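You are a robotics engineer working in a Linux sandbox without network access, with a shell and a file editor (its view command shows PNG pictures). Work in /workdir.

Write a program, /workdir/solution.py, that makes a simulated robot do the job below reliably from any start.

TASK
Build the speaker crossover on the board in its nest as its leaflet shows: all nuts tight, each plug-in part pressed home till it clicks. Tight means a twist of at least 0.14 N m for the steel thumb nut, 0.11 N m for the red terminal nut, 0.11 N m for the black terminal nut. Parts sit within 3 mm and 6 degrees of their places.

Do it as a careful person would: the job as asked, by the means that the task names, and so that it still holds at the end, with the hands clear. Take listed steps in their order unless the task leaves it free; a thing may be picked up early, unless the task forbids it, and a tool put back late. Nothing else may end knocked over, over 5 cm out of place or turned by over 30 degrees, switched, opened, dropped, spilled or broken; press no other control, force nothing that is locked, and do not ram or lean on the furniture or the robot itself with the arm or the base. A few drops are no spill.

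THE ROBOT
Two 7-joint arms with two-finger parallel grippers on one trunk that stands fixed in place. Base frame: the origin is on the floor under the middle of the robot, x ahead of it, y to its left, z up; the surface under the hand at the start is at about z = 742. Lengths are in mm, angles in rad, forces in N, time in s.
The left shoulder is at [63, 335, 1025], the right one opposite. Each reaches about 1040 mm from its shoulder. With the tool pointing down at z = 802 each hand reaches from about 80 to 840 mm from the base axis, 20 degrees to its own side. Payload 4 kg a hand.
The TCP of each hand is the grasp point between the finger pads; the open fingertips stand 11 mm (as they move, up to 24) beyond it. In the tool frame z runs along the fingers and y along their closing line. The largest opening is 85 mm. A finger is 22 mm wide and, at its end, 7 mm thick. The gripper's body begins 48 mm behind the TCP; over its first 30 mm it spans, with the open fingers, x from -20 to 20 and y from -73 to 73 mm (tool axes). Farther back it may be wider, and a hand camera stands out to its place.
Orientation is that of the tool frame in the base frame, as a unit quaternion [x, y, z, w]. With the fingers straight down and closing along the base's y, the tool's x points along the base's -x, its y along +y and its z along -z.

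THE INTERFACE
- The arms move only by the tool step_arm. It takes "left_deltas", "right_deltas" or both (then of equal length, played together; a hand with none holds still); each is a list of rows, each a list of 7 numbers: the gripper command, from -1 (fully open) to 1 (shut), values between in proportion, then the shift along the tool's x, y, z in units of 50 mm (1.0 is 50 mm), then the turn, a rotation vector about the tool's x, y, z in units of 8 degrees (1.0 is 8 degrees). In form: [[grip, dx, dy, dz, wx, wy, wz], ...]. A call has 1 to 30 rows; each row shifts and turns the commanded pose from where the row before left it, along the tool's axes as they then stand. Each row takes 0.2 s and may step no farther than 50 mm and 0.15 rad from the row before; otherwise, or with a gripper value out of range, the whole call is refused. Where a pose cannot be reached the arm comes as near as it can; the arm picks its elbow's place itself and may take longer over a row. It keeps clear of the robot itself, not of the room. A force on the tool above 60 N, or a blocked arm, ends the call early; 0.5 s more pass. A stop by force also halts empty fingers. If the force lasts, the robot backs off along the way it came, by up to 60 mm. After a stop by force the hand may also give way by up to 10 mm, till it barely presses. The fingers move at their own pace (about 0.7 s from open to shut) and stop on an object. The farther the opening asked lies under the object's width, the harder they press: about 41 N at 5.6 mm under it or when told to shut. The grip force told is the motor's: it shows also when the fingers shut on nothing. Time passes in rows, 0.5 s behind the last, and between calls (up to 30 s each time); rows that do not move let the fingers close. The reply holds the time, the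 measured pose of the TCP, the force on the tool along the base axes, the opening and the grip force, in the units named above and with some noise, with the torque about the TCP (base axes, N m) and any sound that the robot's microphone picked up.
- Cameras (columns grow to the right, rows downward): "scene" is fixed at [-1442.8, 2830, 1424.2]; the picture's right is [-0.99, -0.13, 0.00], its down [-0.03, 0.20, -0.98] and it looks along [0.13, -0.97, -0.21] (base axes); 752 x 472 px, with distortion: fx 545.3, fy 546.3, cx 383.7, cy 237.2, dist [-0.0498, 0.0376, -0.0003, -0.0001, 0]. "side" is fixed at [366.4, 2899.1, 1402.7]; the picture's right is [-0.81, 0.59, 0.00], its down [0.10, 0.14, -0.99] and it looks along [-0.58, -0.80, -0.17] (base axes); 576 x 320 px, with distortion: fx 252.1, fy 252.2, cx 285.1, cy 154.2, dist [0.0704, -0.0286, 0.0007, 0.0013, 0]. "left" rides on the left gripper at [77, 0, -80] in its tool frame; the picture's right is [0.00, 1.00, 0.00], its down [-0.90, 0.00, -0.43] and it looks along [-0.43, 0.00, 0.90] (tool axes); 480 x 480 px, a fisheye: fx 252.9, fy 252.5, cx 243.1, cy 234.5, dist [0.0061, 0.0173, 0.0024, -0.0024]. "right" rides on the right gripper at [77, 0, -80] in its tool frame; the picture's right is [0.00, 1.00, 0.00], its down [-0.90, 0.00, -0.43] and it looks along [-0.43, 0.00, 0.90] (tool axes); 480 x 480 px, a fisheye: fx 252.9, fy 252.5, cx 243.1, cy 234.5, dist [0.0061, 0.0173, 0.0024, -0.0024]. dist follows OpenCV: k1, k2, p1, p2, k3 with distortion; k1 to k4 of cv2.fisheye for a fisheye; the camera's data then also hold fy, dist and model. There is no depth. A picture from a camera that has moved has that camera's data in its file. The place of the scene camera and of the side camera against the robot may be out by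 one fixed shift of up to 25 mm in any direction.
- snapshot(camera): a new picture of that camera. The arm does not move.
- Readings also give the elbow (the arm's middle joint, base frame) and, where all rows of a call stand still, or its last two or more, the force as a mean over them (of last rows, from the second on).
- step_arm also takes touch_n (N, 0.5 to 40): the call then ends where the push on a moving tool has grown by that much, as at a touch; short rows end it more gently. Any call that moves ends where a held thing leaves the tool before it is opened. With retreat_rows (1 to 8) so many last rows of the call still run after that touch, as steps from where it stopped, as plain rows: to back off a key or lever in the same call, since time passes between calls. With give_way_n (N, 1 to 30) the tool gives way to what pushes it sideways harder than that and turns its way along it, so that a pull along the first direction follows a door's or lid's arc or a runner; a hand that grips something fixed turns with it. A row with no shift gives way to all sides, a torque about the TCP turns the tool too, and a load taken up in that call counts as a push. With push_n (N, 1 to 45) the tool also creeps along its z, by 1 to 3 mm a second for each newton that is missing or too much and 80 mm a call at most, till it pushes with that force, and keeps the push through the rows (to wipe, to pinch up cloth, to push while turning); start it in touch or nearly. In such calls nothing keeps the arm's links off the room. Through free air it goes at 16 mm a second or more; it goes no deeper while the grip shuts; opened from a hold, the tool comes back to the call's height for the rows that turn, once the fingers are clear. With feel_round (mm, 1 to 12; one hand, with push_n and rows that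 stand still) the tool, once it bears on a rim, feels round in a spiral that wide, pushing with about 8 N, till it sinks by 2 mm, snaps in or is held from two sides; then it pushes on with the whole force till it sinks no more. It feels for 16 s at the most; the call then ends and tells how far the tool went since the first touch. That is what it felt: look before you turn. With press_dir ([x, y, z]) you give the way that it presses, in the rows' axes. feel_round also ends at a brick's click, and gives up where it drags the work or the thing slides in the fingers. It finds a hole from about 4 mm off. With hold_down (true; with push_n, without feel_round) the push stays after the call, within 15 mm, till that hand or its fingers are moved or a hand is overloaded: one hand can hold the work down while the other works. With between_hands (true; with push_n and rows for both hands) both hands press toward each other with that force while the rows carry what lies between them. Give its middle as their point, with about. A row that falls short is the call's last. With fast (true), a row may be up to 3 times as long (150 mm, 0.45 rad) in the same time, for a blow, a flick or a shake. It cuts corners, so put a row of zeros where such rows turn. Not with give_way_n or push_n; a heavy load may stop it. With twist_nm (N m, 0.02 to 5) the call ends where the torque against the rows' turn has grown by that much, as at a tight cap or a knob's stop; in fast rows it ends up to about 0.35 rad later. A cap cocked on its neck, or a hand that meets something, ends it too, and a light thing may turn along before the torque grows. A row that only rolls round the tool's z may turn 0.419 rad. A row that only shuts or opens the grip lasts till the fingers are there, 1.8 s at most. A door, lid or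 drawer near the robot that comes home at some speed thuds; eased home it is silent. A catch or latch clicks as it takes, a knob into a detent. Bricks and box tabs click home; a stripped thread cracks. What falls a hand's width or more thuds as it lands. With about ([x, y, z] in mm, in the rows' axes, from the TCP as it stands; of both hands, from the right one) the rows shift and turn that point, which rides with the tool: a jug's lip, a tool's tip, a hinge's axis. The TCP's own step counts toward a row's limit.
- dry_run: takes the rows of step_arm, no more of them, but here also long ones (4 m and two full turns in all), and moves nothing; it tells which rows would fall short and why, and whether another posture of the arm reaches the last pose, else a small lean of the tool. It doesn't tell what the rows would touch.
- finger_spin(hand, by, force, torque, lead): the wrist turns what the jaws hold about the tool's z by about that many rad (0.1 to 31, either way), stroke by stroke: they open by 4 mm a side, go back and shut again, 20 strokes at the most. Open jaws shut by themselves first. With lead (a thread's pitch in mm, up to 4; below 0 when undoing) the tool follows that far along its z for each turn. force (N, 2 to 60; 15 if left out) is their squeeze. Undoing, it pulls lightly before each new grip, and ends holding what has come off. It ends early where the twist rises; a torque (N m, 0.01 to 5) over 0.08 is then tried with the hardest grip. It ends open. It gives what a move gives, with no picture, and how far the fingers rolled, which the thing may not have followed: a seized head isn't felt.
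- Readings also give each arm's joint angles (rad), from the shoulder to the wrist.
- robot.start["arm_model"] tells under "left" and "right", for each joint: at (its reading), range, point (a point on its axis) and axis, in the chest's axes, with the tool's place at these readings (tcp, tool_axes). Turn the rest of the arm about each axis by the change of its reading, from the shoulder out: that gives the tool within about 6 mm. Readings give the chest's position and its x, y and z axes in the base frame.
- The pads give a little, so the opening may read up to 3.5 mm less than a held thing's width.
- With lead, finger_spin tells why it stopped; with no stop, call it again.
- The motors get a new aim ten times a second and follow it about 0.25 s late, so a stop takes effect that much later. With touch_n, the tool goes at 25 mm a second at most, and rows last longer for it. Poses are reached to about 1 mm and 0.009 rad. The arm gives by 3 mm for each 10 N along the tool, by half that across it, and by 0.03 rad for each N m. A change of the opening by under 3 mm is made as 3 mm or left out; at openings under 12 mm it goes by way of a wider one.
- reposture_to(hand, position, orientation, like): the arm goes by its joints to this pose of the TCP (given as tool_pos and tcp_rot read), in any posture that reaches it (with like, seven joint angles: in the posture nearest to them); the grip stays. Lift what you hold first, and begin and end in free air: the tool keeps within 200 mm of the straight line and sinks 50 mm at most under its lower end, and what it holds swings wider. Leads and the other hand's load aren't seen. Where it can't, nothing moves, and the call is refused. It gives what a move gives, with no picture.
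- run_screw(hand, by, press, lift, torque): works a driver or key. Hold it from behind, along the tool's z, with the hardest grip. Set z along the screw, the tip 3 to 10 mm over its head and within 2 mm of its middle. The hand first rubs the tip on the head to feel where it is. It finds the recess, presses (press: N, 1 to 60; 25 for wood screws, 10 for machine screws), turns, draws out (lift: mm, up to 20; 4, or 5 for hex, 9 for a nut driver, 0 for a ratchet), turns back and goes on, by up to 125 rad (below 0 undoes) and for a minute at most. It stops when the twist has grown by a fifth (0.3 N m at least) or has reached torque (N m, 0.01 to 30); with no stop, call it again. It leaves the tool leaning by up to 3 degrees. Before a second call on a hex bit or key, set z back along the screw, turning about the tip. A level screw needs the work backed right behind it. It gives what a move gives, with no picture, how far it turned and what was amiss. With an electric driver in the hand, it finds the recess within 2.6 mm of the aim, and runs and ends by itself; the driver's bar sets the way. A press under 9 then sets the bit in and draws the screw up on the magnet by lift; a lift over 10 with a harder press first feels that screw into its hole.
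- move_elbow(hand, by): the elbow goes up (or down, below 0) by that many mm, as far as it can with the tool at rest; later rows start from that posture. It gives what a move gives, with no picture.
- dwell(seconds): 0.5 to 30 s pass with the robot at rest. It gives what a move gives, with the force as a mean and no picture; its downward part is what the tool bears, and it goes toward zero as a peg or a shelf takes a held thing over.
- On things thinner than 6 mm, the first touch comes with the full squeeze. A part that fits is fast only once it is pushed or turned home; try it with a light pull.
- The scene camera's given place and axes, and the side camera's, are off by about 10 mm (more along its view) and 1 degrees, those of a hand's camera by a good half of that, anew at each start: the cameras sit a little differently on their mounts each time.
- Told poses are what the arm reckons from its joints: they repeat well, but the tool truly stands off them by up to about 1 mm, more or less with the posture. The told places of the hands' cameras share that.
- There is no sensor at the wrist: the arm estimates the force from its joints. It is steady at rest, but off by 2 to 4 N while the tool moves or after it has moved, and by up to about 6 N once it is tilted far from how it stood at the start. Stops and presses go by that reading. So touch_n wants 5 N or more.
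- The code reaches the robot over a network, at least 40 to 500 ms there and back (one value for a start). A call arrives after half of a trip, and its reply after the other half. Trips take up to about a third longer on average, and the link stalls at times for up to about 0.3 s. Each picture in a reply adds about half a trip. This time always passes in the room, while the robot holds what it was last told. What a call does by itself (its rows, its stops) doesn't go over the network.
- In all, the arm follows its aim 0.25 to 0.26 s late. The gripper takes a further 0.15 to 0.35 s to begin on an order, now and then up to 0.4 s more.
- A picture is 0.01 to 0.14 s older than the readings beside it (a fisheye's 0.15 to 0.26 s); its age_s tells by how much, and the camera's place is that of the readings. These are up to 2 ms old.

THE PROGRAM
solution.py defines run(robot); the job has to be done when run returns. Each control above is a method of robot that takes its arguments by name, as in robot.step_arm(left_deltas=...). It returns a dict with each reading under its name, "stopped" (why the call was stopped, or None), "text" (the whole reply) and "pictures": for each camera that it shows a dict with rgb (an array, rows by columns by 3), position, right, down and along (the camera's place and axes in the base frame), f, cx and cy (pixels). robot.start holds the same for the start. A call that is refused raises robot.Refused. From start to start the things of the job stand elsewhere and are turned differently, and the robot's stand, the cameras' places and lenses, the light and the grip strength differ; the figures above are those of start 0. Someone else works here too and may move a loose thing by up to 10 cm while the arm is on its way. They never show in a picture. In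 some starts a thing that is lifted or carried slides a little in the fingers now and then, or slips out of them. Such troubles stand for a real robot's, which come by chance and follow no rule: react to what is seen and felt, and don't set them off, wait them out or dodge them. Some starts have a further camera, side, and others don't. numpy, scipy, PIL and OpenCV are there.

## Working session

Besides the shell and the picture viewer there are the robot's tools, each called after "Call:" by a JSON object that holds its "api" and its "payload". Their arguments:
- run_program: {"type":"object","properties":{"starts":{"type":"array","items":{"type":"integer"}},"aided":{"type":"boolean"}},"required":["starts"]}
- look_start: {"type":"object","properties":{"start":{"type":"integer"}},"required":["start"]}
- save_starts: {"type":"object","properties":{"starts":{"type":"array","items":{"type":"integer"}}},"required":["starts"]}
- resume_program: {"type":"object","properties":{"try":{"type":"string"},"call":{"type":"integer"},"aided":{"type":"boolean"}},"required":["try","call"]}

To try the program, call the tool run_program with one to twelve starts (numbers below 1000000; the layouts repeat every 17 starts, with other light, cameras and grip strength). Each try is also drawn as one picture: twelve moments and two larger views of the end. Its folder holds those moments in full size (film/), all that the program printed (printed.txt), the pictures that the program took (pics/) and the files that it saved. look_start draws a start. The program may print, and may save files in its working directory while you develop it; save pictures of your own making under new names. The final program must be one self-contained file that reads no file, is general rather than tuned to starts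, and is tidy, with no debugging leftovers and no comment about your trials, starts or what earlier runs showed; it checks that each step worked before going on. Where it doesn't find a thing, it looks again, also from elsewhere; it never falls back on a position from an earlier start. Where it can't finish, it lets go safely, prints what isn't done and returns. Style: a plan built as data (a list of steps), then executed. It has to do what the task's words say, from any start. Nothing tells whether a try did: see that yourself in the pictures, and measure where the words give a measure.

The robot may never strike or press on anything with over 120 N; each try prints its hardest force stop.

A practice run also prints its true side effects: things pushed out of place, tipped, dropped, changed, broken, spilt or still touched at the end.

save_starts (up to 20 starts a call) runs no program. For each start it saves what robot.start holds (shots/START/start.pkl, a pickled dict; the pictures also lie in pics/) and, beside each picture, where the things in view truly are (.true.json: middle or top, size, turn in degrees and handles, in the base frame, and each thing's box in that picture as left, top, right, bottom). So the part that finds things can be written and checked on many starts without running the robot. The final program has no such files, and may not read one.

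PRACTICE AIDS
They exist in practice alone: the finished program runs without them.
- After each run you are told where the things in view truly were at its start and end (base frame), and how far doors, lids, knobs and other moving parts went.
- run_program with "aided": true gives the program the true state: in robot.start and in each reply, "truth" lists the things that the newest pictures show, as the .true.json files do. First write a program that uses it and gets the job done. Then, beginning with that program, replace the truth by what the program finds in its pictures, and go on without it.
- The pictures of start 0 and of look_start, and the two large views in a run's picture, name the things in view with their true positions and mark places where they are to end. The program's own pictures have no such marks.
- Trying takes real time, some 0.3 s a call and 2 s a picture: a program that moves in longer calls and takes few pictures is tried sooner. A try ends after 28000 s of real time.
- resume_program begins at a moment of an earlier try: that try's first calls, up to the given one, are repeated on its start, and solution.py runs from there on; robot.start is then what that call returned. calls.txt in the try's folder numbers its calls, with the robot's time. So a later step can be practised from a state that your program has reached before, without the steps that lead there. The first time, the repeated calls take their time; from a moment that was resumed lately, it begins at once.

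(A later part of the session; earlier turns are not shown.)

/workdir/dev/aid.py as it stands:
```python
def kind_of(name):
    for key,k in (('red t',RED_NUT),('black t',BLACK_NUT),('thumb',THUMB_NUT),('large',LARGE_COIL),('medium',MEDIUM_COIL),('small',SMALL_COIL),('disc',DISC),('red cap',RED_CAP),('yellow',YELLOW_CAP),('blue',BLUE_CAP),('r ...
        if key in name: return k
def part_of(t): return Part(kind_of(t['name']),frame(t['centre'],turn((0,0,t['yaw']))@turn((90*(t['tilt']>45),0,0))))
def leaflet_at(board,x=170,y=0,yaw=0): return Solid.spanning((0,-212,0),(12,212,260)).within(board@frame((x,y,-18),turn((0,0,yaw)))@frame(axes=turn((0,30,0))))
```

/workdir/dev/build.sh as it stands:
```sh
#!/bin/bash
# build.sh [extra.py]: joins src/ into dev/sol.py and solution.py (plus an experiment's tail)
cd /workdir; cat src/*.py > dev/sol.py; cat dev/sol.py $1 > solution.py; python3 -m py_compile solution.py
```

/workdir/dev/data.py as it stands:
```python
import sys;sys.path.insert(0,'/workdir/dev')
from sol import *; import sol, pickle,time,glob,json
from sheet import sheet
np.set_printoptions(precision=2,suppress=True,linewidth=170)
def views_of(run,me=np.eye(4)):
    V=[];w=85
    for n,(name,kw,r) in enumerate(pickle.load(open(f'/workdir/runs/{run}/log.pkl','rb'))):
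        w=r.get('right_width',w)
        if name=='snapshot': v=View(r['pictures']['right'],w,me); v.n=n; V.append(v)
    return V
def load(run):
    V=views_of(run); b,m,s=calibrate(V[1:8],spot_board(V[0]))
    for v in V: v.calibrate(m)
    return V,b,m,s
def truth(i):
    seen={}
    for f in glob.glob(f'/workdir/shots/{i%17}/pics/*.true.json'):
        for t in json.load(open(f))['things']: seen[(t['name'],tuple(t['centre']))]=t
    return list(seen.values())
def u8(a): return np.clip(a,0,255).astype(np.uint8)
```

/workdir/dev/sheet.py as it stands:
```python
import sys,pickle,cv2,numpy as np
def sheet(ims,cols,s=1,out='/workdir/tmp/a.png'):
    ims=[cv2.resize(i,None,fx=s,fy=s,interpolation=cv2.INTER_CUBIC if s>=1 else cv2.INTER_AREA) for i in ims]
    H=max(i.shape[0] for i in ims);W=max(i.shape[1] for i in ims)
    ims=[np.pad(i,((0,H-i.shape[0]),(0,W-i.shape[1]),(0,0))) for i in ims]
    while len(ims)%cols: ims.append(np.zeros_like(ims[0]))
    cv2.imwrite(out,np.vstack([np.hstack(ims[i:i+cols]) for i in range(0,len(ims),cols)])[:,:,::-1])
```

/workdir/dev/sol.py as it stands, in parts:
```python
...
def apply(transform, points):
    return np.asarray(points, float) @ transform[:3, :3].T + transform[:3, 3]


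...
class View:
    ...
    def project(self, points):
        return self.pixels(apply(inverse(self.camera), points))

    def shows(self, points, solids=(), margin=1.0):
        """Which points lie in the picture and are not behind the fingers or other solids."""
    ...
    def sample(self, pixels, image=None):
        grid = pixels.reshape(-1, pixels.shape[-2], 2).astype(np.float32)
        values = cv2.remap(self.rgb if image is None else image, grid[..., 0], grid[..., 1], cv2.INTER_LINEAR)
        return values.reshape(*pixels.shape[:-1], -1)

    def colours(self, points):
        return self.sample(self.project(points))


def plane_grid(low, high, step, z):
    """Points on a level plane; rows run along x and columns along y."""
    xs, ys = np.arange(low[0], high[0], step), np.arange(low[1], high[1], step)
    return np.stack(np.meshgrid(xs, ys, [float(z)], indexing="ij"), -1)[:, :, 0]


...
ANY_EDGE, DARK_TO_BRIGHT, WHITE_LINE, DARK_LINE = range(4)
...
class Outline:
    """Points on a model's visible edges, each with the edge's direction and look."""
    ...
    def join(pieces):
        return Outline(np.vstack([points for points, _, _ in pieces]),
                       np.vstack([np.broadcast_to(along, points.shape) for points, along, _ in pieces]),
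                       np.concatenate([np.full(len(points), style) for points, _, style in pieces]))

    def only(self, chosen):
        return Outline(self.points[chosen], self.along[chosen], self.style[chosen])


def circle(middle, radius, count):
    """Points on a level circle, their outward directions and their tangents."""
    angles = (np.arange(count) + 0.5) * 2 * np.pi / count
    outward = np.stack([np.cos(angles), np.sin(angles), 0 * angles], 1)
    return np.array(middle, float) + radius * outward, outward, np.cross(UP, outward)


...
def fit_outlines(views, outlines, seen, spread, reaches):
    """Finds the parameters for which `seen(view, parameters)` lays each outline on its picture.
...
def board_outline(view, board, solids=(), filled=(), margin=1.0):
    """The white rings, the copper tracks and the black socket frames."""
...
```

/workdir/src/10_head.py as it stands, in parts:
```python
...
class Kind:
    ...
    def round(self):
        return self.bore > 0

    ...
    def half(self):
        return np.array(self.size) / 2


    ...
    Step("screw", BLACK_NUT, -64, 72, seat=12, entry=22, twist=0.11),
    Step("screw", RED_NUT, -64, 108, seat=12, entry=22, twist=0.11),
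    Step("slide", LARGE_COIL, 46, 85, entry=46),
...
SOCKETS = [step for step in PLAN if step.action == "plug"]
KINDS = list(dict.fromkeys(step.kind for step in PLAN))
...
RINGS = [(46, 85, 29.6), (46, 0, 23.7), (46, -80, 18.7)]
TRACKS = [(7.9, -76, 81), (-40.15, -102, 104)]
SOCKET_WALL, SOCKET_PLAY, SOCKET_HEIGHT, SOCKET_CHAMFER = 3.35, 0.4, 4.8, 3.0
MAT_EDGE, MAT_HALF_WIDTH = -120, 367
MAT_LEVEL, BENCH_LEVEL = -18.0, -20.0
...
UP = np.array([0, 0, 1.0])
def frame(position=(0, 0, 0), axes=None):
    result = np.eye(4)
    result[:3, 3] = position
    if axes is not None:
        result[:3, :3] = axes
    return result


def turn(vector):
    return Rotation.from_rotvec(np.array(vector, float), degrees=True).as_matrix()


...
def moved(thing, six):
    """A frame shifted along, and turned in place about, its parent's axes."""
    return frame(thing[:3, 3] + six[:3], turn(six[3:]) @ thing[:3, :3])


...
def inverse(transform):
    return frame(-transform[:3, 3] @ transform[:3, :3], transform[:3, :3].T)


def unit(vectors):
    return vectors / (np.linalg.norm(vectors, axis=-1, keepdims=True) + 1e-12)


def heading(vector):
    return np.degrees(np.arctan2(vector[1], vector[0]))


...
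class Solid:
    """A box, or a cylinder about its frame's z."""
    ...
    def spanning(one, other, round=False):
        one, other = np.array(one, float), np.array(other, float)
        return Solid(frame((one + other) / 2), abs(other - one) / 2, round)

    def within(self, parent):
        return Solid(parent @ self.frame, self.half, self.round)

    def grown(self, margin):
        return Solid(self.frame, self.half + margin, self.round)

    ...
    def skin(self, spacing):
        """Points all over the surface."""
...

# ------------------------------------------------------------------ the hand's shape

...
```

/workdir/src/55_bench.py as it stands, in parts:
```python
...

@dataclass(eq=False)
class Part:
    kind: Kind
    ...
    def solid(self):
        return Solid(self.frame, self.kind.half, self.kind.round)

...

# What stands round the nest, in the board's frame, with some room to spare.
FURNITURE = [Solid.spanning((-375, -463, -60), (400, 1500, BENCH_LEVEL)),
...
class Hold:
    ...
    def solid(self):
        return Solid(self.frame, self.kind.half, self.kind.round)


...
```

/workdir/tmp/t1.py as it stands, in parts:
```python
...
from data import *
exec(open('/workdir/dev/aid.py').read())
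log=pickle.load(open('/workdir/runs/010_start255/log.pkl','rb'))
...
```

View /workdir/tmp/a.png

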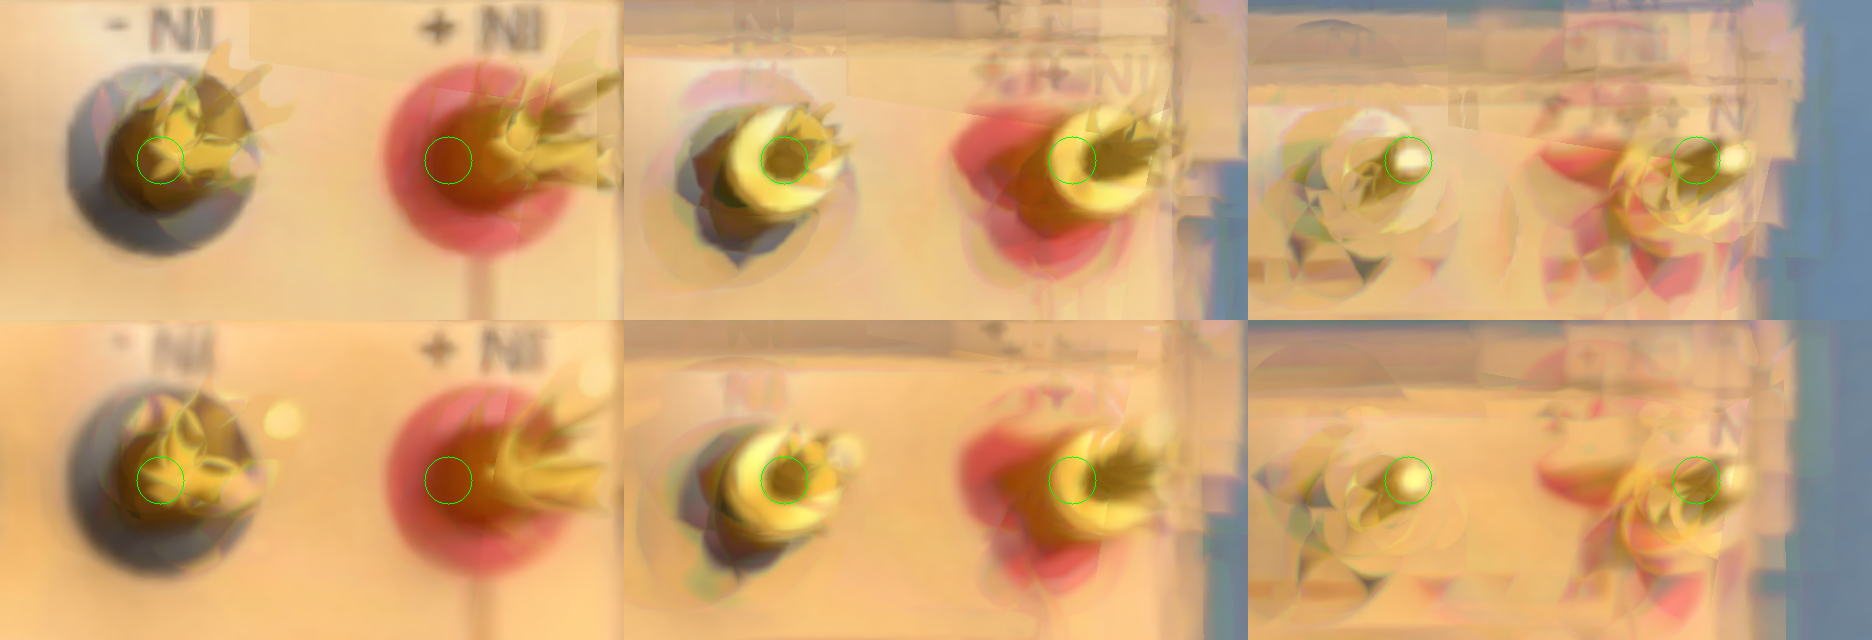

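```bash
cd /workdir && sed -i 's/Step("screw", RED_NUT, -64, 108/Step("screw", RED_NUT, -64, 112/' src/10_head.py && dev/build.sh && cat > tmp/t2.py <<'E'
import sys; sys.path.insert(0,'/workdir/dev')
from data import *
D=pickle.load(open('tmp/D.pkl','rb'))
res={}
for i in range(12):
  V,b,m=D[i]
  for s in SOCKETS+[None,0,1,2]:
    outs=[]
    for v in V[1:8]:
        o=board_outline(v,b,margin=3)
        if isinstance(s,Step): o=o.only((abs(o.points[:,:2]-(s.x,s.y))<s.kind.half[[1,0]]+4).all(1)&(o.style==DARK_TO_BRIGHT)); c=np.array([s.x,s.y,0.])
        elif s is None: o=o.only(o.style==DARK_LINE); c=np.zeros(3)
        else: c=np.array([*RINGS[s][:2],0.]); o=o.only((o.style==WHITE_LINE)&(np.linalg.norm(o.points-c,axis=1)<31))
        outs.append(o)
    def seen(v,p): return inverse(v.camera)@b@frame(c+p[:3])@np.diag([1+p[3]/10,1+p[4]/10,1,1])@frame(-c)
    p,sup=fit_outlines(V[1:8],outs,seen,[3,3,3,3,3],(3,2,2))
    res.setdefault(s,[]).append([*p,sup])
for s,r in res.items(): print(getattr(getattr(s,'kind',0),'name',s),np.mean(r,0),np.std(r,0))
E
python3 tmp/t2.py
```

```text
blue capacitor [ 0.01  0.01  0.01 -0.09 -0.03  0.87] [0.03 0.16 0.32 0.05 0.04 0.08]
blue capacitor [ 0.04 -0.02 -0.06 -0.1  -0.03  0.83] [0.04 0.14 0.32 0.06 0.08 0.09]
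yellow capacitor [ 0.03  0.01 -0.07 -0.03 -0.01  0.83] [0.04 0.09 0.26 0.04 0.03 0.08]
red capacitor [ 0.04  0.01  0.06  0.01 -0.01  0.82] [0.04 0.15 0.34 0.05 0.03 0.1 ]
orange HIGH plug [ 0.02  0.04  0.12 -0.01  0.01  0.89] [0.07 0.1  0.21 0.07 0.04 0.07]
green LOW plug [ 0.02  0.01  0.   -0.08 -0.04  0.86] [0.08 0.08 0.24 0.09 0.04 0.08]
pink fuse [ 0.02 -0.03 -0.08 -0.04 -0.    0.83] [0.06 0.12 0.23 0.1  0.07 0.08]
white resistor [ 0.03  0.   -0.17 -0.06 -0.01  0.8 ] [0.06 0.08 0.3  0.1  0.04 0.07]
white resistor [ 0.01  0.03 -0.14 -0.05  0.01  0.79] [0.09 0.06 0.27 0.1  0.04 0.08]
None [ 0.   -0.25 -0.03  0.01  0.46  0.95] [0.06 0.6  0.35 0.02 0.88 0.06]
0 [-0.04  0.06 -0.02  0.01 -0.01  0.87] [0.1  0.15 0.36 0.02 0.02 0.1 ]
1 [ 0.05 -0.04  0.02  0.01 -0.02  0.87] [0.09 0.06 0.31 0.02 0.02 0.11]
2 [-0.08  0.05  0.1  -0.04 -0.05  0.87] [0.09 0.21 0.42 0.02 0.02 0.09]
```

```bash
cd /workdir && cat > tmp/t2.py <<'E'
import pickle,glob,json
S={}
for f in glob.glob('runs/0*/log.pkl'):
    if f.startswith('runs/006'): continue
    for n,kw,r in pickle.load(open(f,'rb')):
        for t in r.get('truth',[]) or []: S.setdefault((t['name'],tuple(t['size'])),t)
for f in glob.glob('shots/*/pics/*.true.json'):
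    for t in json.load(open(f))['things']: S.setdefault((t['name'],tuple(t['size'])),t)
for k,t in S.items(): print(k,{a:b for a,b in t.items() if a not in('name','size')})
E
python3 tmp/t2.py | cut -c1-250; ls runs/010_start374 runs/010_start374/film | head -40; du -sh runs; df -h /workdir | tail -1
```

```text
runs/010_start374:
calls.txt
film
film.png
log.pkl
pics
printed.txt
solution.py
trace.txt

runs/010_start374/film:
00_0s.png
01_19s.png
02_24s.png
03_45s.png
04_50s.png
05_61s.png
06_66s.png
07_83s.png
08_88s.png
09_101s.png
10_107s.png
11_113s.png
732M	runs
/dev/vda        252G  2.7G   79G   4% /Traceback (most recent call last):
  File "/workdir/tmp/t2.py", line 5, in <module>
    for n,kw,r in pickle.load(open(f,'rb')):
        ^^^^^^
ValueError: too many values to unpack (expected 3)
```

```bash
cd /workdir && sed -i 's/    for n,kw,r in pickle.load(open(f,.rb.)):/    for e in pickle.load(open(f,"rb")):\n        r=e[-1] if isinstance(e,(tuple,list)) and isinstance(e[-1],dict) else {}/' tmp/t2.py && python3 tmp/t2.py | cut -c1-250; cat runs/010_start374/printed.txt | cut -c1-300
```

```text
('large copper coil', (56.0, 56.0, 26.0)) {'centre': [528.0, -178.0, 755.0], 'yaw': -149.0, 'tilt': 0, 'foot_top_z': [742.0, 768.0]}
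('white clamp disc', (27.0, 27.0, 8.0)) {'centre': [746.0, -265.0, 746.0], 'yaw': 53.0, 'tilt': 0, 'foot_top_z': [742.0, 750.0]}
('medium copper coil', (44.0, 44.0, 22.0)) {'centre': [373.0, -458.0, 751.0], 'yaw': -56.0, 'tilt': 0, 'foot_top_z': [740.0, 762.0]}
('small copper coil', (34.0, 34.0, 18.0)) {'centre': [718.0, -324.0, 751.0], 'yaw': -131.0, 'tilt': 0, 'foot_top_z': [742.0, 760.0]}
('red terminal nut', (20.0, 20.0, 18.0)) {'centre': [405.0, -826.0, 749.0], 'yaw': -164.0, 'tilt': 0, 'foot_top_z': [740.0, 758.0]}
('black terminal nut', (20.0, 20.0, 18.0)) {'centre': [438.0, -474.0, 749.0], 'yaw': 111.0, 'tilt': 0, 'foot_top_z': [740.0, 758.0]}
('steel thumb nut', (22.0, 22.0, 14.0)) {'centre': [707.0, -484.0, 749.0], 'yaw': -105.0, 'tilt': 0, 'foot_top_z': [742.0, 756.0]}
('red capacitor', (40.0, 22.0, 30.0)) {'centre': [492.0, -769.0, 753.0], 'yaw': 136.0, 'tilt': 90, 'foot_top_z': [742.0, 764.0]}
('yellow capacitor', (32.0, 18.0, 26.0)) {'centre': [370.0, -763.0, 749.0], 'yaw': -121.0, 'tilt': 90, 'foot_top_z': [740.0, 758.0]}
('blue capacitor', (25.0, 14.0, 22.0)) {'centre': [713.0, -568.0, 749.0], 'yaw': 95.0, 'tilt': 90, 'foot_top_z': [742.0, 756.0]}
('white resistor', (18.0, 12.0, 34.0)) {'centre': [425.0, -293.0, 746.0], 'yaw': -168.0, 'tilt': 90, 'foot_top_z': [740.0, 752.0]}
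('pink fuse', (20.0, 10.0, 20.0)) {'centre': [691.0, -856.0, 745.0], 'yaw': -20.0, 'tilt': 90, 'foot_top_z': [740.0, 750.0]}
('green terminal block', (24.0, 16.0, 20.0)) {'centre': [560.0, -806.0, 749.0], 'yaw': -136.0, 'tilt': 86, 'foot_top_z': [740.0, 759.0]}
trouble stopped
```

```bash
cd /workdir && cat > tmp/t2.py <<'E'
import sys; sys.path.insert(0,'/workdir/dev')
from data import *
ims=[]
for r in (374,357):
    V=views_of(f'010_start{r}'); print(len(V))
    idx=[0,1,2,3,-6,-5,-4,-2] if r==374 else [0,1,2,3,4,5,6,8]
    ims+=[u8(V[i].rgb[110:430,80:400]) for i in idx]
sheet(ims,4,1.5)
E
python3 tmp/t2.py
```

```text
13
9
```

View /workdir/tmp/a.png

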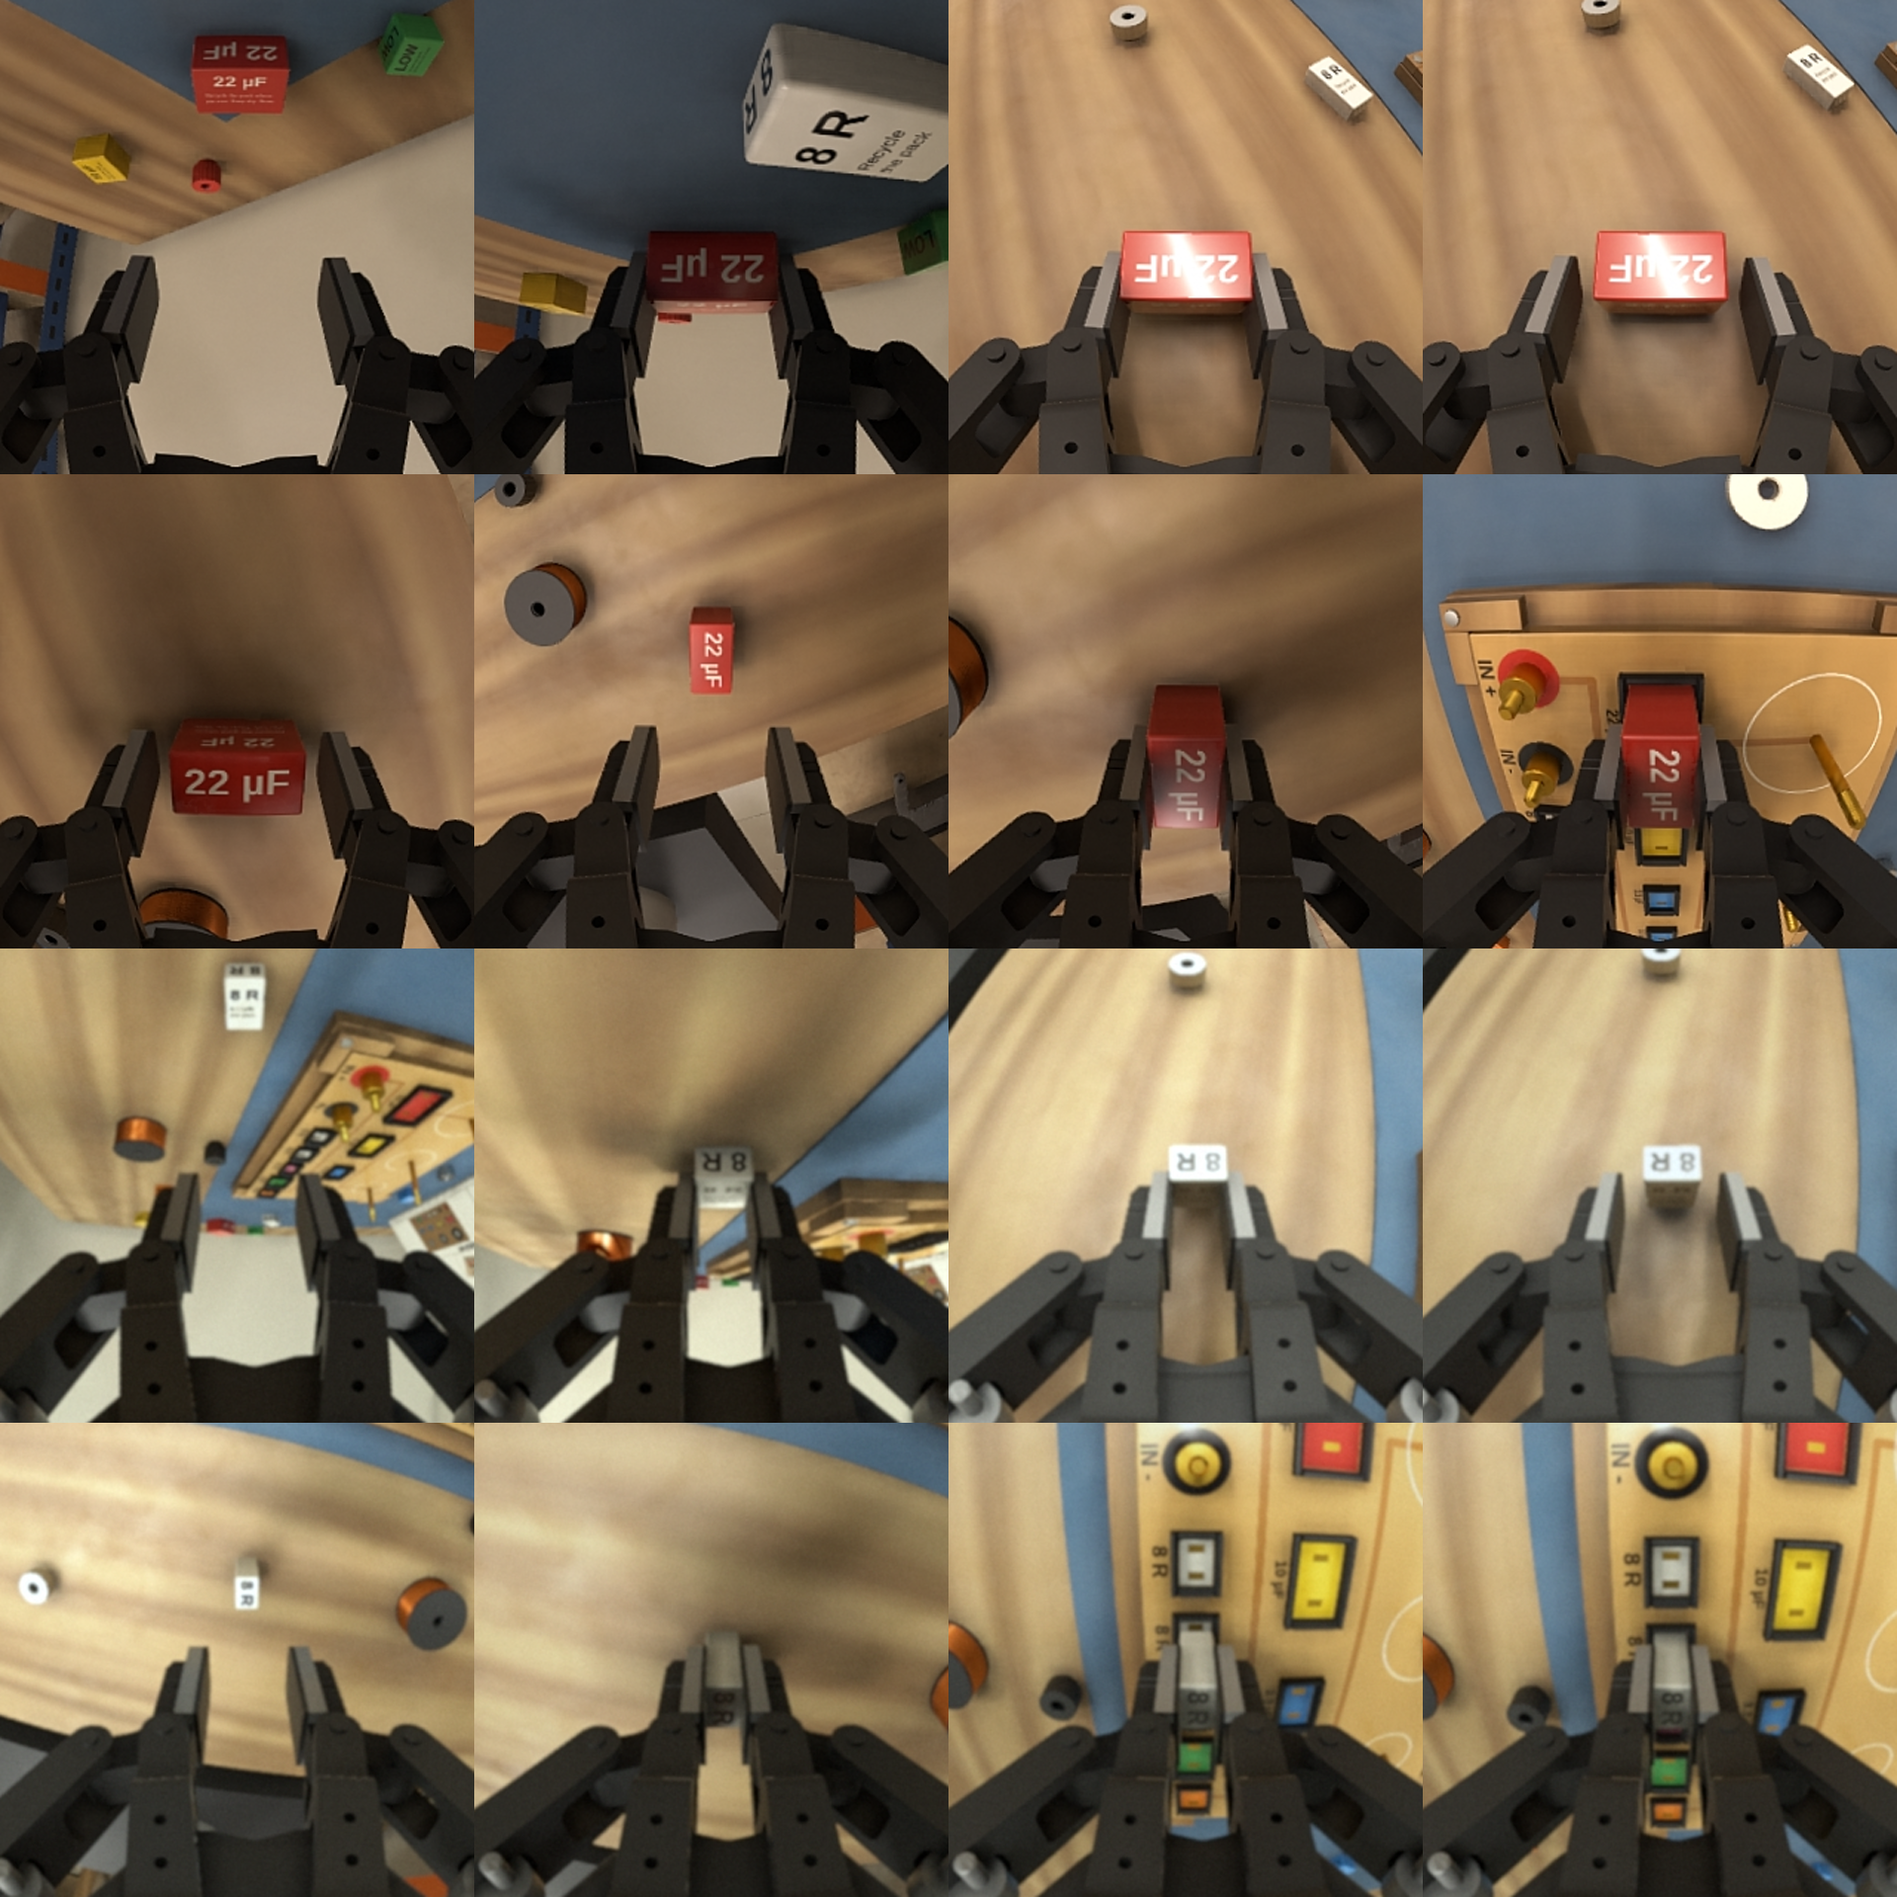

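```bash
cd /workdir && cat > tmp/t2.py <<'E'
import sys; sys.path.insert(0,'/workdir/dev')
from data import *
D=pickle.load(open('tmp/D.pkl','rb'))
ims=[]
for i in range(12):
  V,b,m=D[i]
  g=apply(b,plane_grid((-380,-480),(400,480),2,-12))[::-1,::-1]
  acc=0;W=0
  for v in V[8:]:
    w=v.shows(g)/(np.linalg.norm(g-v.eye,axis=-1)/300)**12
    acc=acc+w[...,None]*v.colours(g); W=W+w
  ims.append(u8(acc/(W[...,None]+1e-12)))
sheet(ims,4)
E
python3 tmp/t2.py
```

```text
(no output)
```

View /workdir/tmp/a.png

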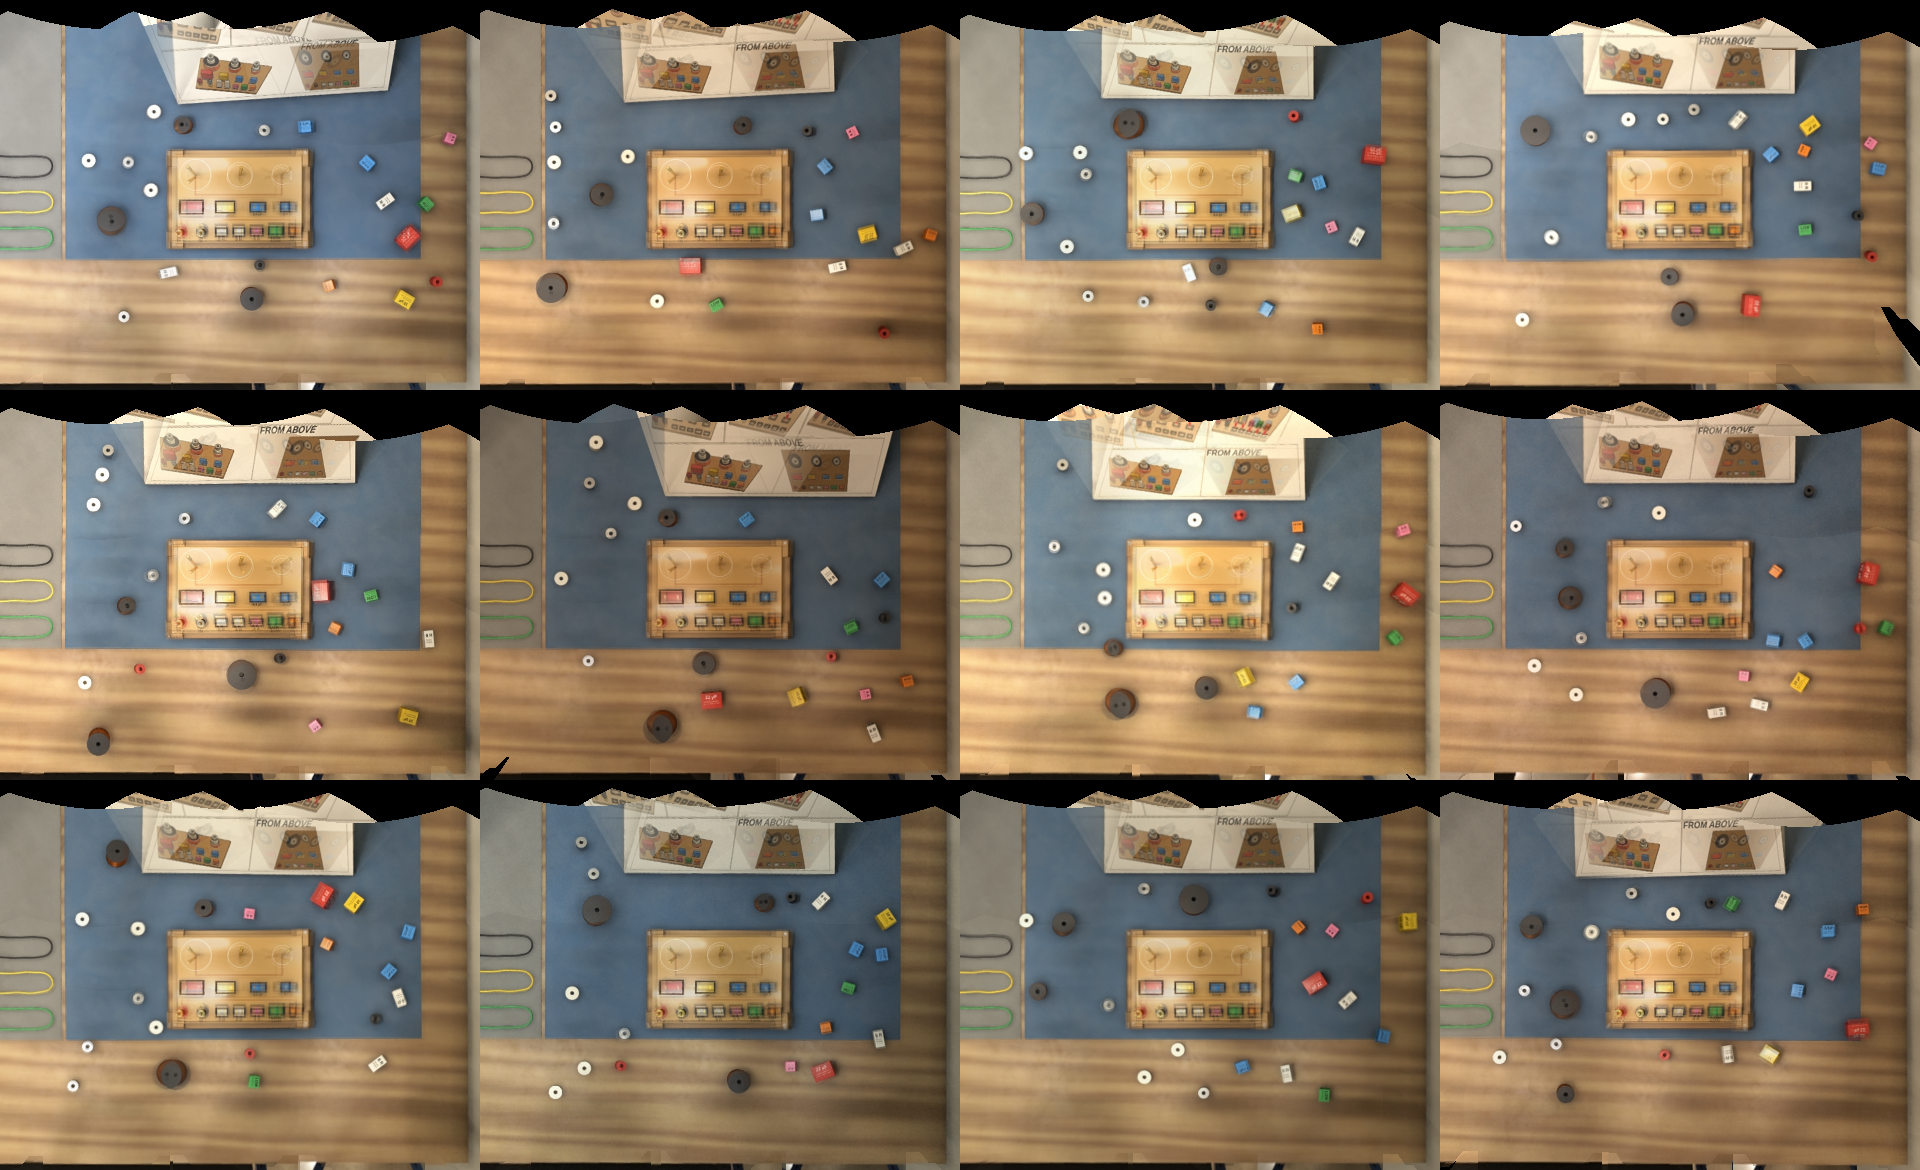

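```bash
cd /workdir && python3 - <<'E'
import re
s=open('src/55_bench.py').read()
a=s.index('@dataclass(eq=False)\nclass Part:'); b=s.index('# What stands round the nest')
part=s[a:b]; s=s[:a]+s[b:]
open('src/55_bench.py','w').write(s)
h=open('src/10_head.py').read()
h=h.replace("# ------------------------------------------------------------------ the hand's shape",part+"# ------------------------------------------------------------------ the hand's shape")
open('src/10_head.py','w').write(h)
E
cat > src/30_parts.py <<'E'


# ------------------------------------------------------------------ seeing the leaflet

LEAFLET = Solid.spanning((0, -210, 0), (12, 210, 260))
LEAFLET_LEAN = 30


def find_leaflet(views, board):
    """The leaning leaflet, found by the white margin along its foot and sides."""
    foot = np.linspace((0, -100, 0), (0, 100, 0), 12)
    sides = np.vstack([np.linspace((0, y, 8), (0, y, 60), 6) for y in (-210, 210)])

    def stand(x, y, yaw):
        return board @ frame((x, y, MAT_LEVEL), turn((0, 0, yaw)) @ turn((0, LEAFLET_LEAN, 0)))

    def whitest(choices, edge, inward):
        probes = np.array([apply(stand(*choice), [edge + 3 * inward, edge - 3 * inward]) for choice in choices])
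        contrast = sum(-np.diff(view.colours(probes).min(-1), axis=1)[:, 0].clip(-60, 60) * view.shows(probes).all(1)
                       for view in views)
        return choices[contrast.sum(1).argmax()]

    x, _, yaw = whitest(list(itertools.product(range(110, 300, 2), [0], range(-10, 11))), foot, UP)
    slope = np.tan(np.radians(yaw))
    x, y, yaw = whitest([(x - slope * y, y, yaw) for y in range(-200, 201, 2)], sides, -unit(sides * (0, 1, 0)))
    return LEAFLET.within(stand(x, y, yaw))


# ------------------------------------------------------------------ seeing the parts

UPRIGHT, ON_ITS_BACK, ON_ITS_END = np.eye(3), turn((90, 0, 0)), turn((0, 90, 0))


def stances(kind):
    """The ways in which a part can rest; the first is the one it comes in."""
    return [UPRIGHT, ON_ITS_BACK] if kind.round else [ON_ITS_BACK, UPRIGHT, ON_ITS_END]


def part_outline(view, part, solids=()):
    """The edges of a part that face the camera."""
    kind, pieces = part.kind, []
    eye = apply(inverse(part.frame), view.eye)
    if kind.round:
        for end in (-1, 1):
            middle = end * kind.half * UP
            points, outward, along = circle(middle, kind.half[0], 28)
            end_shows = end * (eye - middle)[2] > 0
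            shows = (((eye - points) * outward).sum(1) > 0) | end_shows
            pieces.append((points[shows], along[shows], ANY_EDGE))
            if end_shows:
                pieces.append((*circle(middle, kind.bore / 2, 10)[::2], ANY_EDGE))
        if np.hypot(*eye[:2]) > 2 * kind.size[0]:
            for side in (-1, 1):
                limb = turn(UP * side * np.degrees(np.arccos(kind.half[0] / np.hypot(*eye[:2])))) @ unit(eye * (1, 1, 0))
                pieces.append((limb * kind.half + np.linspace(-0.6, 0.6, 4)[:, None] * kind.half * UP, UP, ANY_EDGE))
    else:
        normals = np.vstack([np.eye(3), -np.eye(3)])
        for one, other in itertools.combinations(normals, 2):
            along, middle = np.cross(one, other), (one + other) * (kind.half - EDGE_ROUNDING)
            if along.any() and max(unit(eye - middle) @ one, unit(eye - middle) @ other) > 0:
                pieces.append((middle + np.linspace(-0.7, 0.7, 6)[:, None] * along * kind.half, along, ANY_EDGE))
    outline = Outline.join(pieces)
    return outline.only(view.shows(apply(part.frame, outline.points), solids))


def nearest_views(views, part, solids, count):
    """The closest of the views that show a part."""
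    showing = [view for view in views if view.shows(part.solid.skin(100), solids).mean() > 0.7]
    return sorted(showing, key=lambda view: np.linalg.norm(view.eye - part.frame[:3, 3]))[:count]


def fit_part(views, part, solids, spread, reaches):
    """The part moved onto its edges in the pictures, and the share of its edges that they bear out."""
    outlines = [part_outline(view, part, solids) for view in views]
    change, support = fit_outlines(views, outlines, lambda view, six: inverse(view.camera) @ moved(part.frame, six),
                                   spread, reaches)
    return Part(part.kind, moved(part.frame, change)), support


def edge_field(views, corner, size, solids):
    """The edges on a level square seen from above, as complex numbers of twice their direction."""
    coarse = 8
    grid = apply(corner, plane_grid((3.5, 3.5), size, coarse, 0))
    fine = tuple(coarse * count for count in grid.shape[1::-1])
    total, weights = 0, 1e-12
    for view in views:
        shows = cv2.erode(view.shows(grid, solids).astype(np.float32), np.ones((3, 3)))
        weight = cv2.resize(shows * (300 / np.linalg.norm(grid - view.eye, axis=-1).astype(np.float32)) ** 6, fine)
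        image = np.sqrt(view.sample(cv2.resize(view.project(grid).astype(np.float32), fine)) + 4)
        down, across = (cv2.Sobel(image, cv2.CV_32F, *order, scale=1 / 8) for order in ((0, 1), (1, 0)))
        tensor = ((down + 1j * across) ** 2).sum(-1)
        total = total + weight * tensor / (cv2.dilate(abs(tensor), np.ones((5, 5))) + 0.04)
        weights = weights + weight
    return total / weights


def top_outline(kind, axes):
    """The rim of a resting part's top, as a pattern to lay on an edge field."""
    if kind.round and axes[2, 2] > 0.9:
        points, outward, _ = map(np.vstack, zip(circle(0, kind.half[0], 90), circle(0, kind.bore / 2, 20)))
    else:
        sides = [(side * axis, other * (kind.half @ abs(other @ axes)))
                 for axis, other in itertools.permutations([unit(a) for a in axes.T if abs(a[2]) < 0.1]) for side in (1, -1)]
        points = np.vstack([out * (kind.half @ abs(out @ axes)) + np.linspace(-0.85, 0.85, 25)[:, None] * along
                            for out, along in sides])
        outward = np.repeat([out for out, _ in sides], 25, 0)
    reach = int(np.linalg.norm(points, axis=1).max()) + 2
    pattern = np.zeros((2 * reach + 1, 2 * reach + 1), np.complex64)
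    np.add.at(pattern, tuple(np.rint(points[:, :2] + reach).astype(int).T), (outward[:, 0] + 1j * outward[:, 1]) ** 2)
    return pattern / len(points)


def likely_places(field, corner, kind, stance, count):
    """The parts whose tops fit an edge field best."""
    best, best_yaw = np.full(field.shape, -1, np.float32), np.zeros(field.shape, np.int16)
    real, imaginary = field.real.copy(), field.imag.copy()
    for yaw in [0] if kind.round and stance is UPRIGHT else range(0, 180, 10):
        pattern = top_outline(kind, turn((0, 0, yaw)) @ stance)
        score = cv2.filter2D(real, -1, pattern.real.copy()) + cv2.filter2D(imaginary, -1, pattern.imag.copy())
        best_yaw[score > best] = yaw
        best = np.maximum(best, score)
    rows, columns = np.nonzero((best == cv2.dilate(best, np.ones((15, 15)))) & (best > 0.2))
    depth = abs(stance[2]) @ kind.half
    places = []
    for index in np.argsort(-best[rows, columns])[:count]:
        row, column = rows[index], columns[index]
        places.append((best[row,column],Part(kind, corner @ frame((row, column, -depth), turn((0, 0, best_yaw[row, column])) @ stance))))
    return places
E
sed -i 's/^SOCKET_WALL, SOCKET_PLAY/EDGE_ROUNDING = 0.2\nSOCKET_WALL, SOCKET_PLAY/' src/10_head.py
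dev/build.sh; cat > tmp/t2.py <<'E'
import sys; sys.path.insert(0,'/workdir/dev')
from data import *
exec(open('/workdir/dev/aid.py').read())
D=pickle.load(open('tmp/D.pkl','rb'))
for i in range(int(sys.argv[1]),int(sys.argv[2])):
  V,b,m=D[i]; t=time.time()
  L=find_leaflet(V[8:11],b); l=inverse(b)@L.frame@frame((-6,0,-130)); print(i,l[:3,3],heading(l[:,0]).round(),round(time.time()-t,1))
  if len(sys.argv)>3: continue
  T=[part_of(t) for t in truth(i) if kind_of(t['name'])]
  F={}
  for k in KINDS:
    st=stances(k)[0]; h=round(abs(st[2])@k.size); corner=b@frame((-375,-463,-19+h))
    t=time.time()
    if h not in F: F[h]=edge_field(V[8:],corner,(775,870),[L.grown(3)])
    t1=time.time()
    P=likely_places(F[h],corner,k,st,10)
    out=[]
    for s,p in P:
        d=[(np.linalg.norm(p.frame[:2,3]-q.frame[:2,3]),q.kind) for q in T]; dd,kk=min(d,key=lambda a:a[0])
        out.append(f"{s:.2f}{'*' if dd<6 and kk==k else ' ' if dd<15 else 'n' if (abs(apply(inverse(b),p.frame[:3,3])[:2])<(105,150)).all() else '?'}")
    print(f'{k.name:20}',' '.join(out),f'{t1-t:.1f} {time.time()-t1:.1f}')
E
python3 tmp/t2.py 0 12 l; python3 tmp/t2.py 0 2
```

```text
0 [206.01 -86.   -18.  ] 4.0 0.2
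1 [206.94 -18.   -18.  ] 3.0 0.2
2 [204. -16. -18.] -0.0 0.2
3 [214. -20. -18.] -0.0 0.2
4 [214.35 -20.   -18.  ] 1.0 0.2
5 [ 188. -102.  -18.] -0.0 0.2
6 [182.   2. -18.] 0.0 0.2
7 [216.31 -18.   -18.  ] 1.0 0.2
8 [213.72 -16.   -18.  ] -1.0 0.2
9 [214. -20. -18.] -0.0 0.2
10 [216. -18. -18.] 0.0 0.2
11 [210.07  -4.   -18.  ] 1.0 0.2
0 [206.01 -86.   -18.  ] 4.0 0.2
black terminal nut   0.62  0.49  0.43  0.42* 0.42  0.33? 0.30n 0.29? 0.28n 0.28n 0.4 0.0
red terminal nut     0.62* 0.49  0.43  0.42  0.42  0.33? 0.30n 0.29? 0.28n 0.28n 0.0 0.0
large coil           0.53* 0.27n 0.21  0.4 0.0
medium coil          0.54* 0.41n 0.22  0.21  0.20? 0.20n 0.4 0.0
small coil           0.54* 0.33n 0.25n 0.25? 0.25n 0.25? 0.24n 0.23n 0.23? 0.23  0.0 0.0
clamp disc           0.62* 0.62* 0.61* 0.29  0.26? 0.26? 0.24  0.23  0.23n 0.23  0.4 0.0
steel thumb nut      0.73* 0.68* 0.67* 0.43  0.40  0.29n 0.28? 0.26n 0.25? 0.25  0.4 0.0
blue capacitor       0.72* 0.59* 0.50n 0.49? 0.47n 0.47? 0.46? 0.46? 0.46? 0.46? 0.0 0.7
yellow capacitor     0.71* 0.64? 0.60? 0.49n 0.48? 0.48n 0.47? 0.47? 0.47? 0.46? 0.0 0.9
red capacitor        0.64* 0.55? 0.49? 0.48? 0.48? 0.48n 0.48? 0.46? 0.46? 0.45n 0.0 0.8
orange HIGH plug     0.69? 0.49? 0.44n 0.44? 0.42? 0.41? 0.41n 0.41  0.40n 0.40n 0.0 0.7
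green LOW plug       0.60? 0.59n 0.54  0.52? 0.49n 0.46n 0.45n 0.44n 0.44  0.42n 0.4 0.7
pink fuse            0.81? 0.69? 0.59? 0.56? 0.54? 0.47? 0.47? 0.45? 0.45? 0.44? 0.4 0.7
white resistor       0.64n 0.62? 0.51n 0.50* 0.44n 0.43  0.42n 0.40? 0.39n 0.39n 0.4 0.8
1 [206.94 -18.   -18.  ] 3.0 0.2
black terminal nut   0.58  0.55* 0.53  0.51  0.41  0.31? 0.29n 0.29n 0.29n 0.29n 0.4 0.0
red terminal nut     0.58* 0.55  0.53  0.51  0.41  0.31? 0.29n 0.29n 0.29n 0.29n 0.0 0.0
large coil           0.62* 0.27n 0.4 0.0
medium coil          0.49* 0.39n 0.23? 0.22? 0.21n 0.20? 0.4 0.0
small coil           0.48* 0.30n 0.26n 0.26? 0.26n 0.26  0.25? 0.24  0.23? 0.23n 0.0 0.0
clamp disc           0.62* 0.58* 0.56* 0.29  0.26  0.26  0.26? 0.25  0.23? 0.23  0.4 0.0
steel thumb nut      0.75* 0.72* 0.63* 0.36  0.36  0.30? 0.30? 0.29? 0.27n 0.27n 0.4 0.0
blue capacitor       0.73* 0.71* 0.50? 0.49? 0.47? 0.47? 0.47? 0.47? 0.46n 0.46? 0.0 0.7
yellow capacitor     0.59* 0.59? 0.54? 0.50n 0.48? 0.45? 0.44? 0.44? 0.44n 0.43? 0.0 0.8
red capacitor        0.63* 0.55? 0.45? 0.45? 0.44? 0.44? 0.43? 0.41n 0.40n 0.40n 0.0 0.8
orange HIGH plug     0.67? 0.66? 0.53? 0.46n 0.44  0.43? 0.43n 0.43n 0.42n 0.40  0.0 0.7
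green LOW plug       0.59  0.58? 0.58  0.54n 0.51n 0.47n 0.46n 0.43n 0.42? 0.42? 0.4 0.7
pink fuse            0.65? 0.63? 0.63? 0.63? 0.53? 0.49? 0.45n 0.43  0.42? 0.42? 0.4 0.7
white resistor       0.69* 0.56n 0.50? 0.46n 0.45? 0.43  0.42? 0.42? 0.42? 0.41? 0.4 0.9
```

```bash
cd /workdir && cat > tmp/t3.py <<'E'
import sys; sys.path.insert(0,'/workdir/dev')
from data import *
exec(open('/workdir/dev/aid.py').read())
D=pickle.load(open('tmp/D.pkl','rb'))
g=plane_grid((-360,-440),(160,340),20,-19).reshape(-1,3)
g=g[(abs(g[:,:2])>(110,155)).any(1)]
mat=(g[:,0]>-110)&(g[:,1]>-350); wood=(g[:,0]<-130)|(g[:,1]<-375)
for i in range(12):
  V,b,m=D[i]
  rows=[]
  for v in V[8:]:
    p=apply(b,g); s=v.shows(p); c=v.colours(p)
    rows.append([np.median(c[s&mat],0),np.median(c[s&wood],0)])
  rows=np.array(rows); print(i,np.nanmedian(rows,0).round().tolist(), (np.nanmedian(rows[:,0]/rows[:,1],0)), rows[:,1,1].round())
E
python3 tmp/t3.py 2>/dev/null
```

```text
0 [[95.0, 116.0, 139.0], [175.0, 145.0, 106.0]] [0.56 0.85 1.39] [138. 110. 102. 154. 135. 150. 145. 151. 153.]
1 [[94.0, 110.0, 120.0], [167.0, 127.0, 86.0]] [0.58 0.9  1.51] [125. 103. 101. 128. 122. 134. 138. 127. 127.]
2 [[102.0, 116.0, 126.0], [177.0, 142.0, 96.0]] [0.61 0.87 1.48] [134. 130. 103. 135. 148. 148. 142. 144. 151.]
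3 [[98.0, 113.0, 124.0], [176.0, 138.0, 94.0]] [0.61 0.93 1.5 ] [131. 102. 103. 146. 135. 138. 141. 139. 156.]
4 [[110.0, 128.0, 136.0], [181.0, 140.0, 93.0]] [0.63 0.94 1.56] [140. 114. 110. 143. 134. 145. 140. 143. 147.]
5 [[73.0, 81.0, 86.0], [130.0, 94.0, 58.0]] [0.57 0.89 1.53] [ 82.  94.  70.  85.  93.  97. 101.  97.  98.]
6 [[112.0, 130.0, 141.0], [185.0, 146.0, 95.0]] [0.62 0.93 1.53] [128. 137. 157. 146. 146. 143. 146. 144. 158.]
7 [[88.0, 99.0, 109.0], [163.0, 120.0, 78.0]] [0.55 0.84 1.41] [108.  95. 101. 136. 111. 120. 125. 132. 125.]
8 [[91.0, 107.0, 120.0], [156.0, 125.0, 83.0]] [0.61 0.94 1.57] [110.  98. 104. 136. 114. 126. 132. 125. 137.]
9 [[76.0, 95.0, 107.0], [129.0, 104.0, 75.0]] [0.62 0.94 1.49] [102.  92.  98. 105. 102. 108. 112. 113. 104.]
10 [[75.0, 87.0, 97.0], [147.0, 116.0, 78.0]] [0.56 0.84 1.38] [110.  93.  80. 119. 116. 125. 117. 118. 104.]
11 [[80.0, 92.0, 102.0], [149.0, 114.0, 76.0]] [0.52 0.79 1.33] [ 96.  96.  87. 135. 128. 114. 104. 114. 121.]
```

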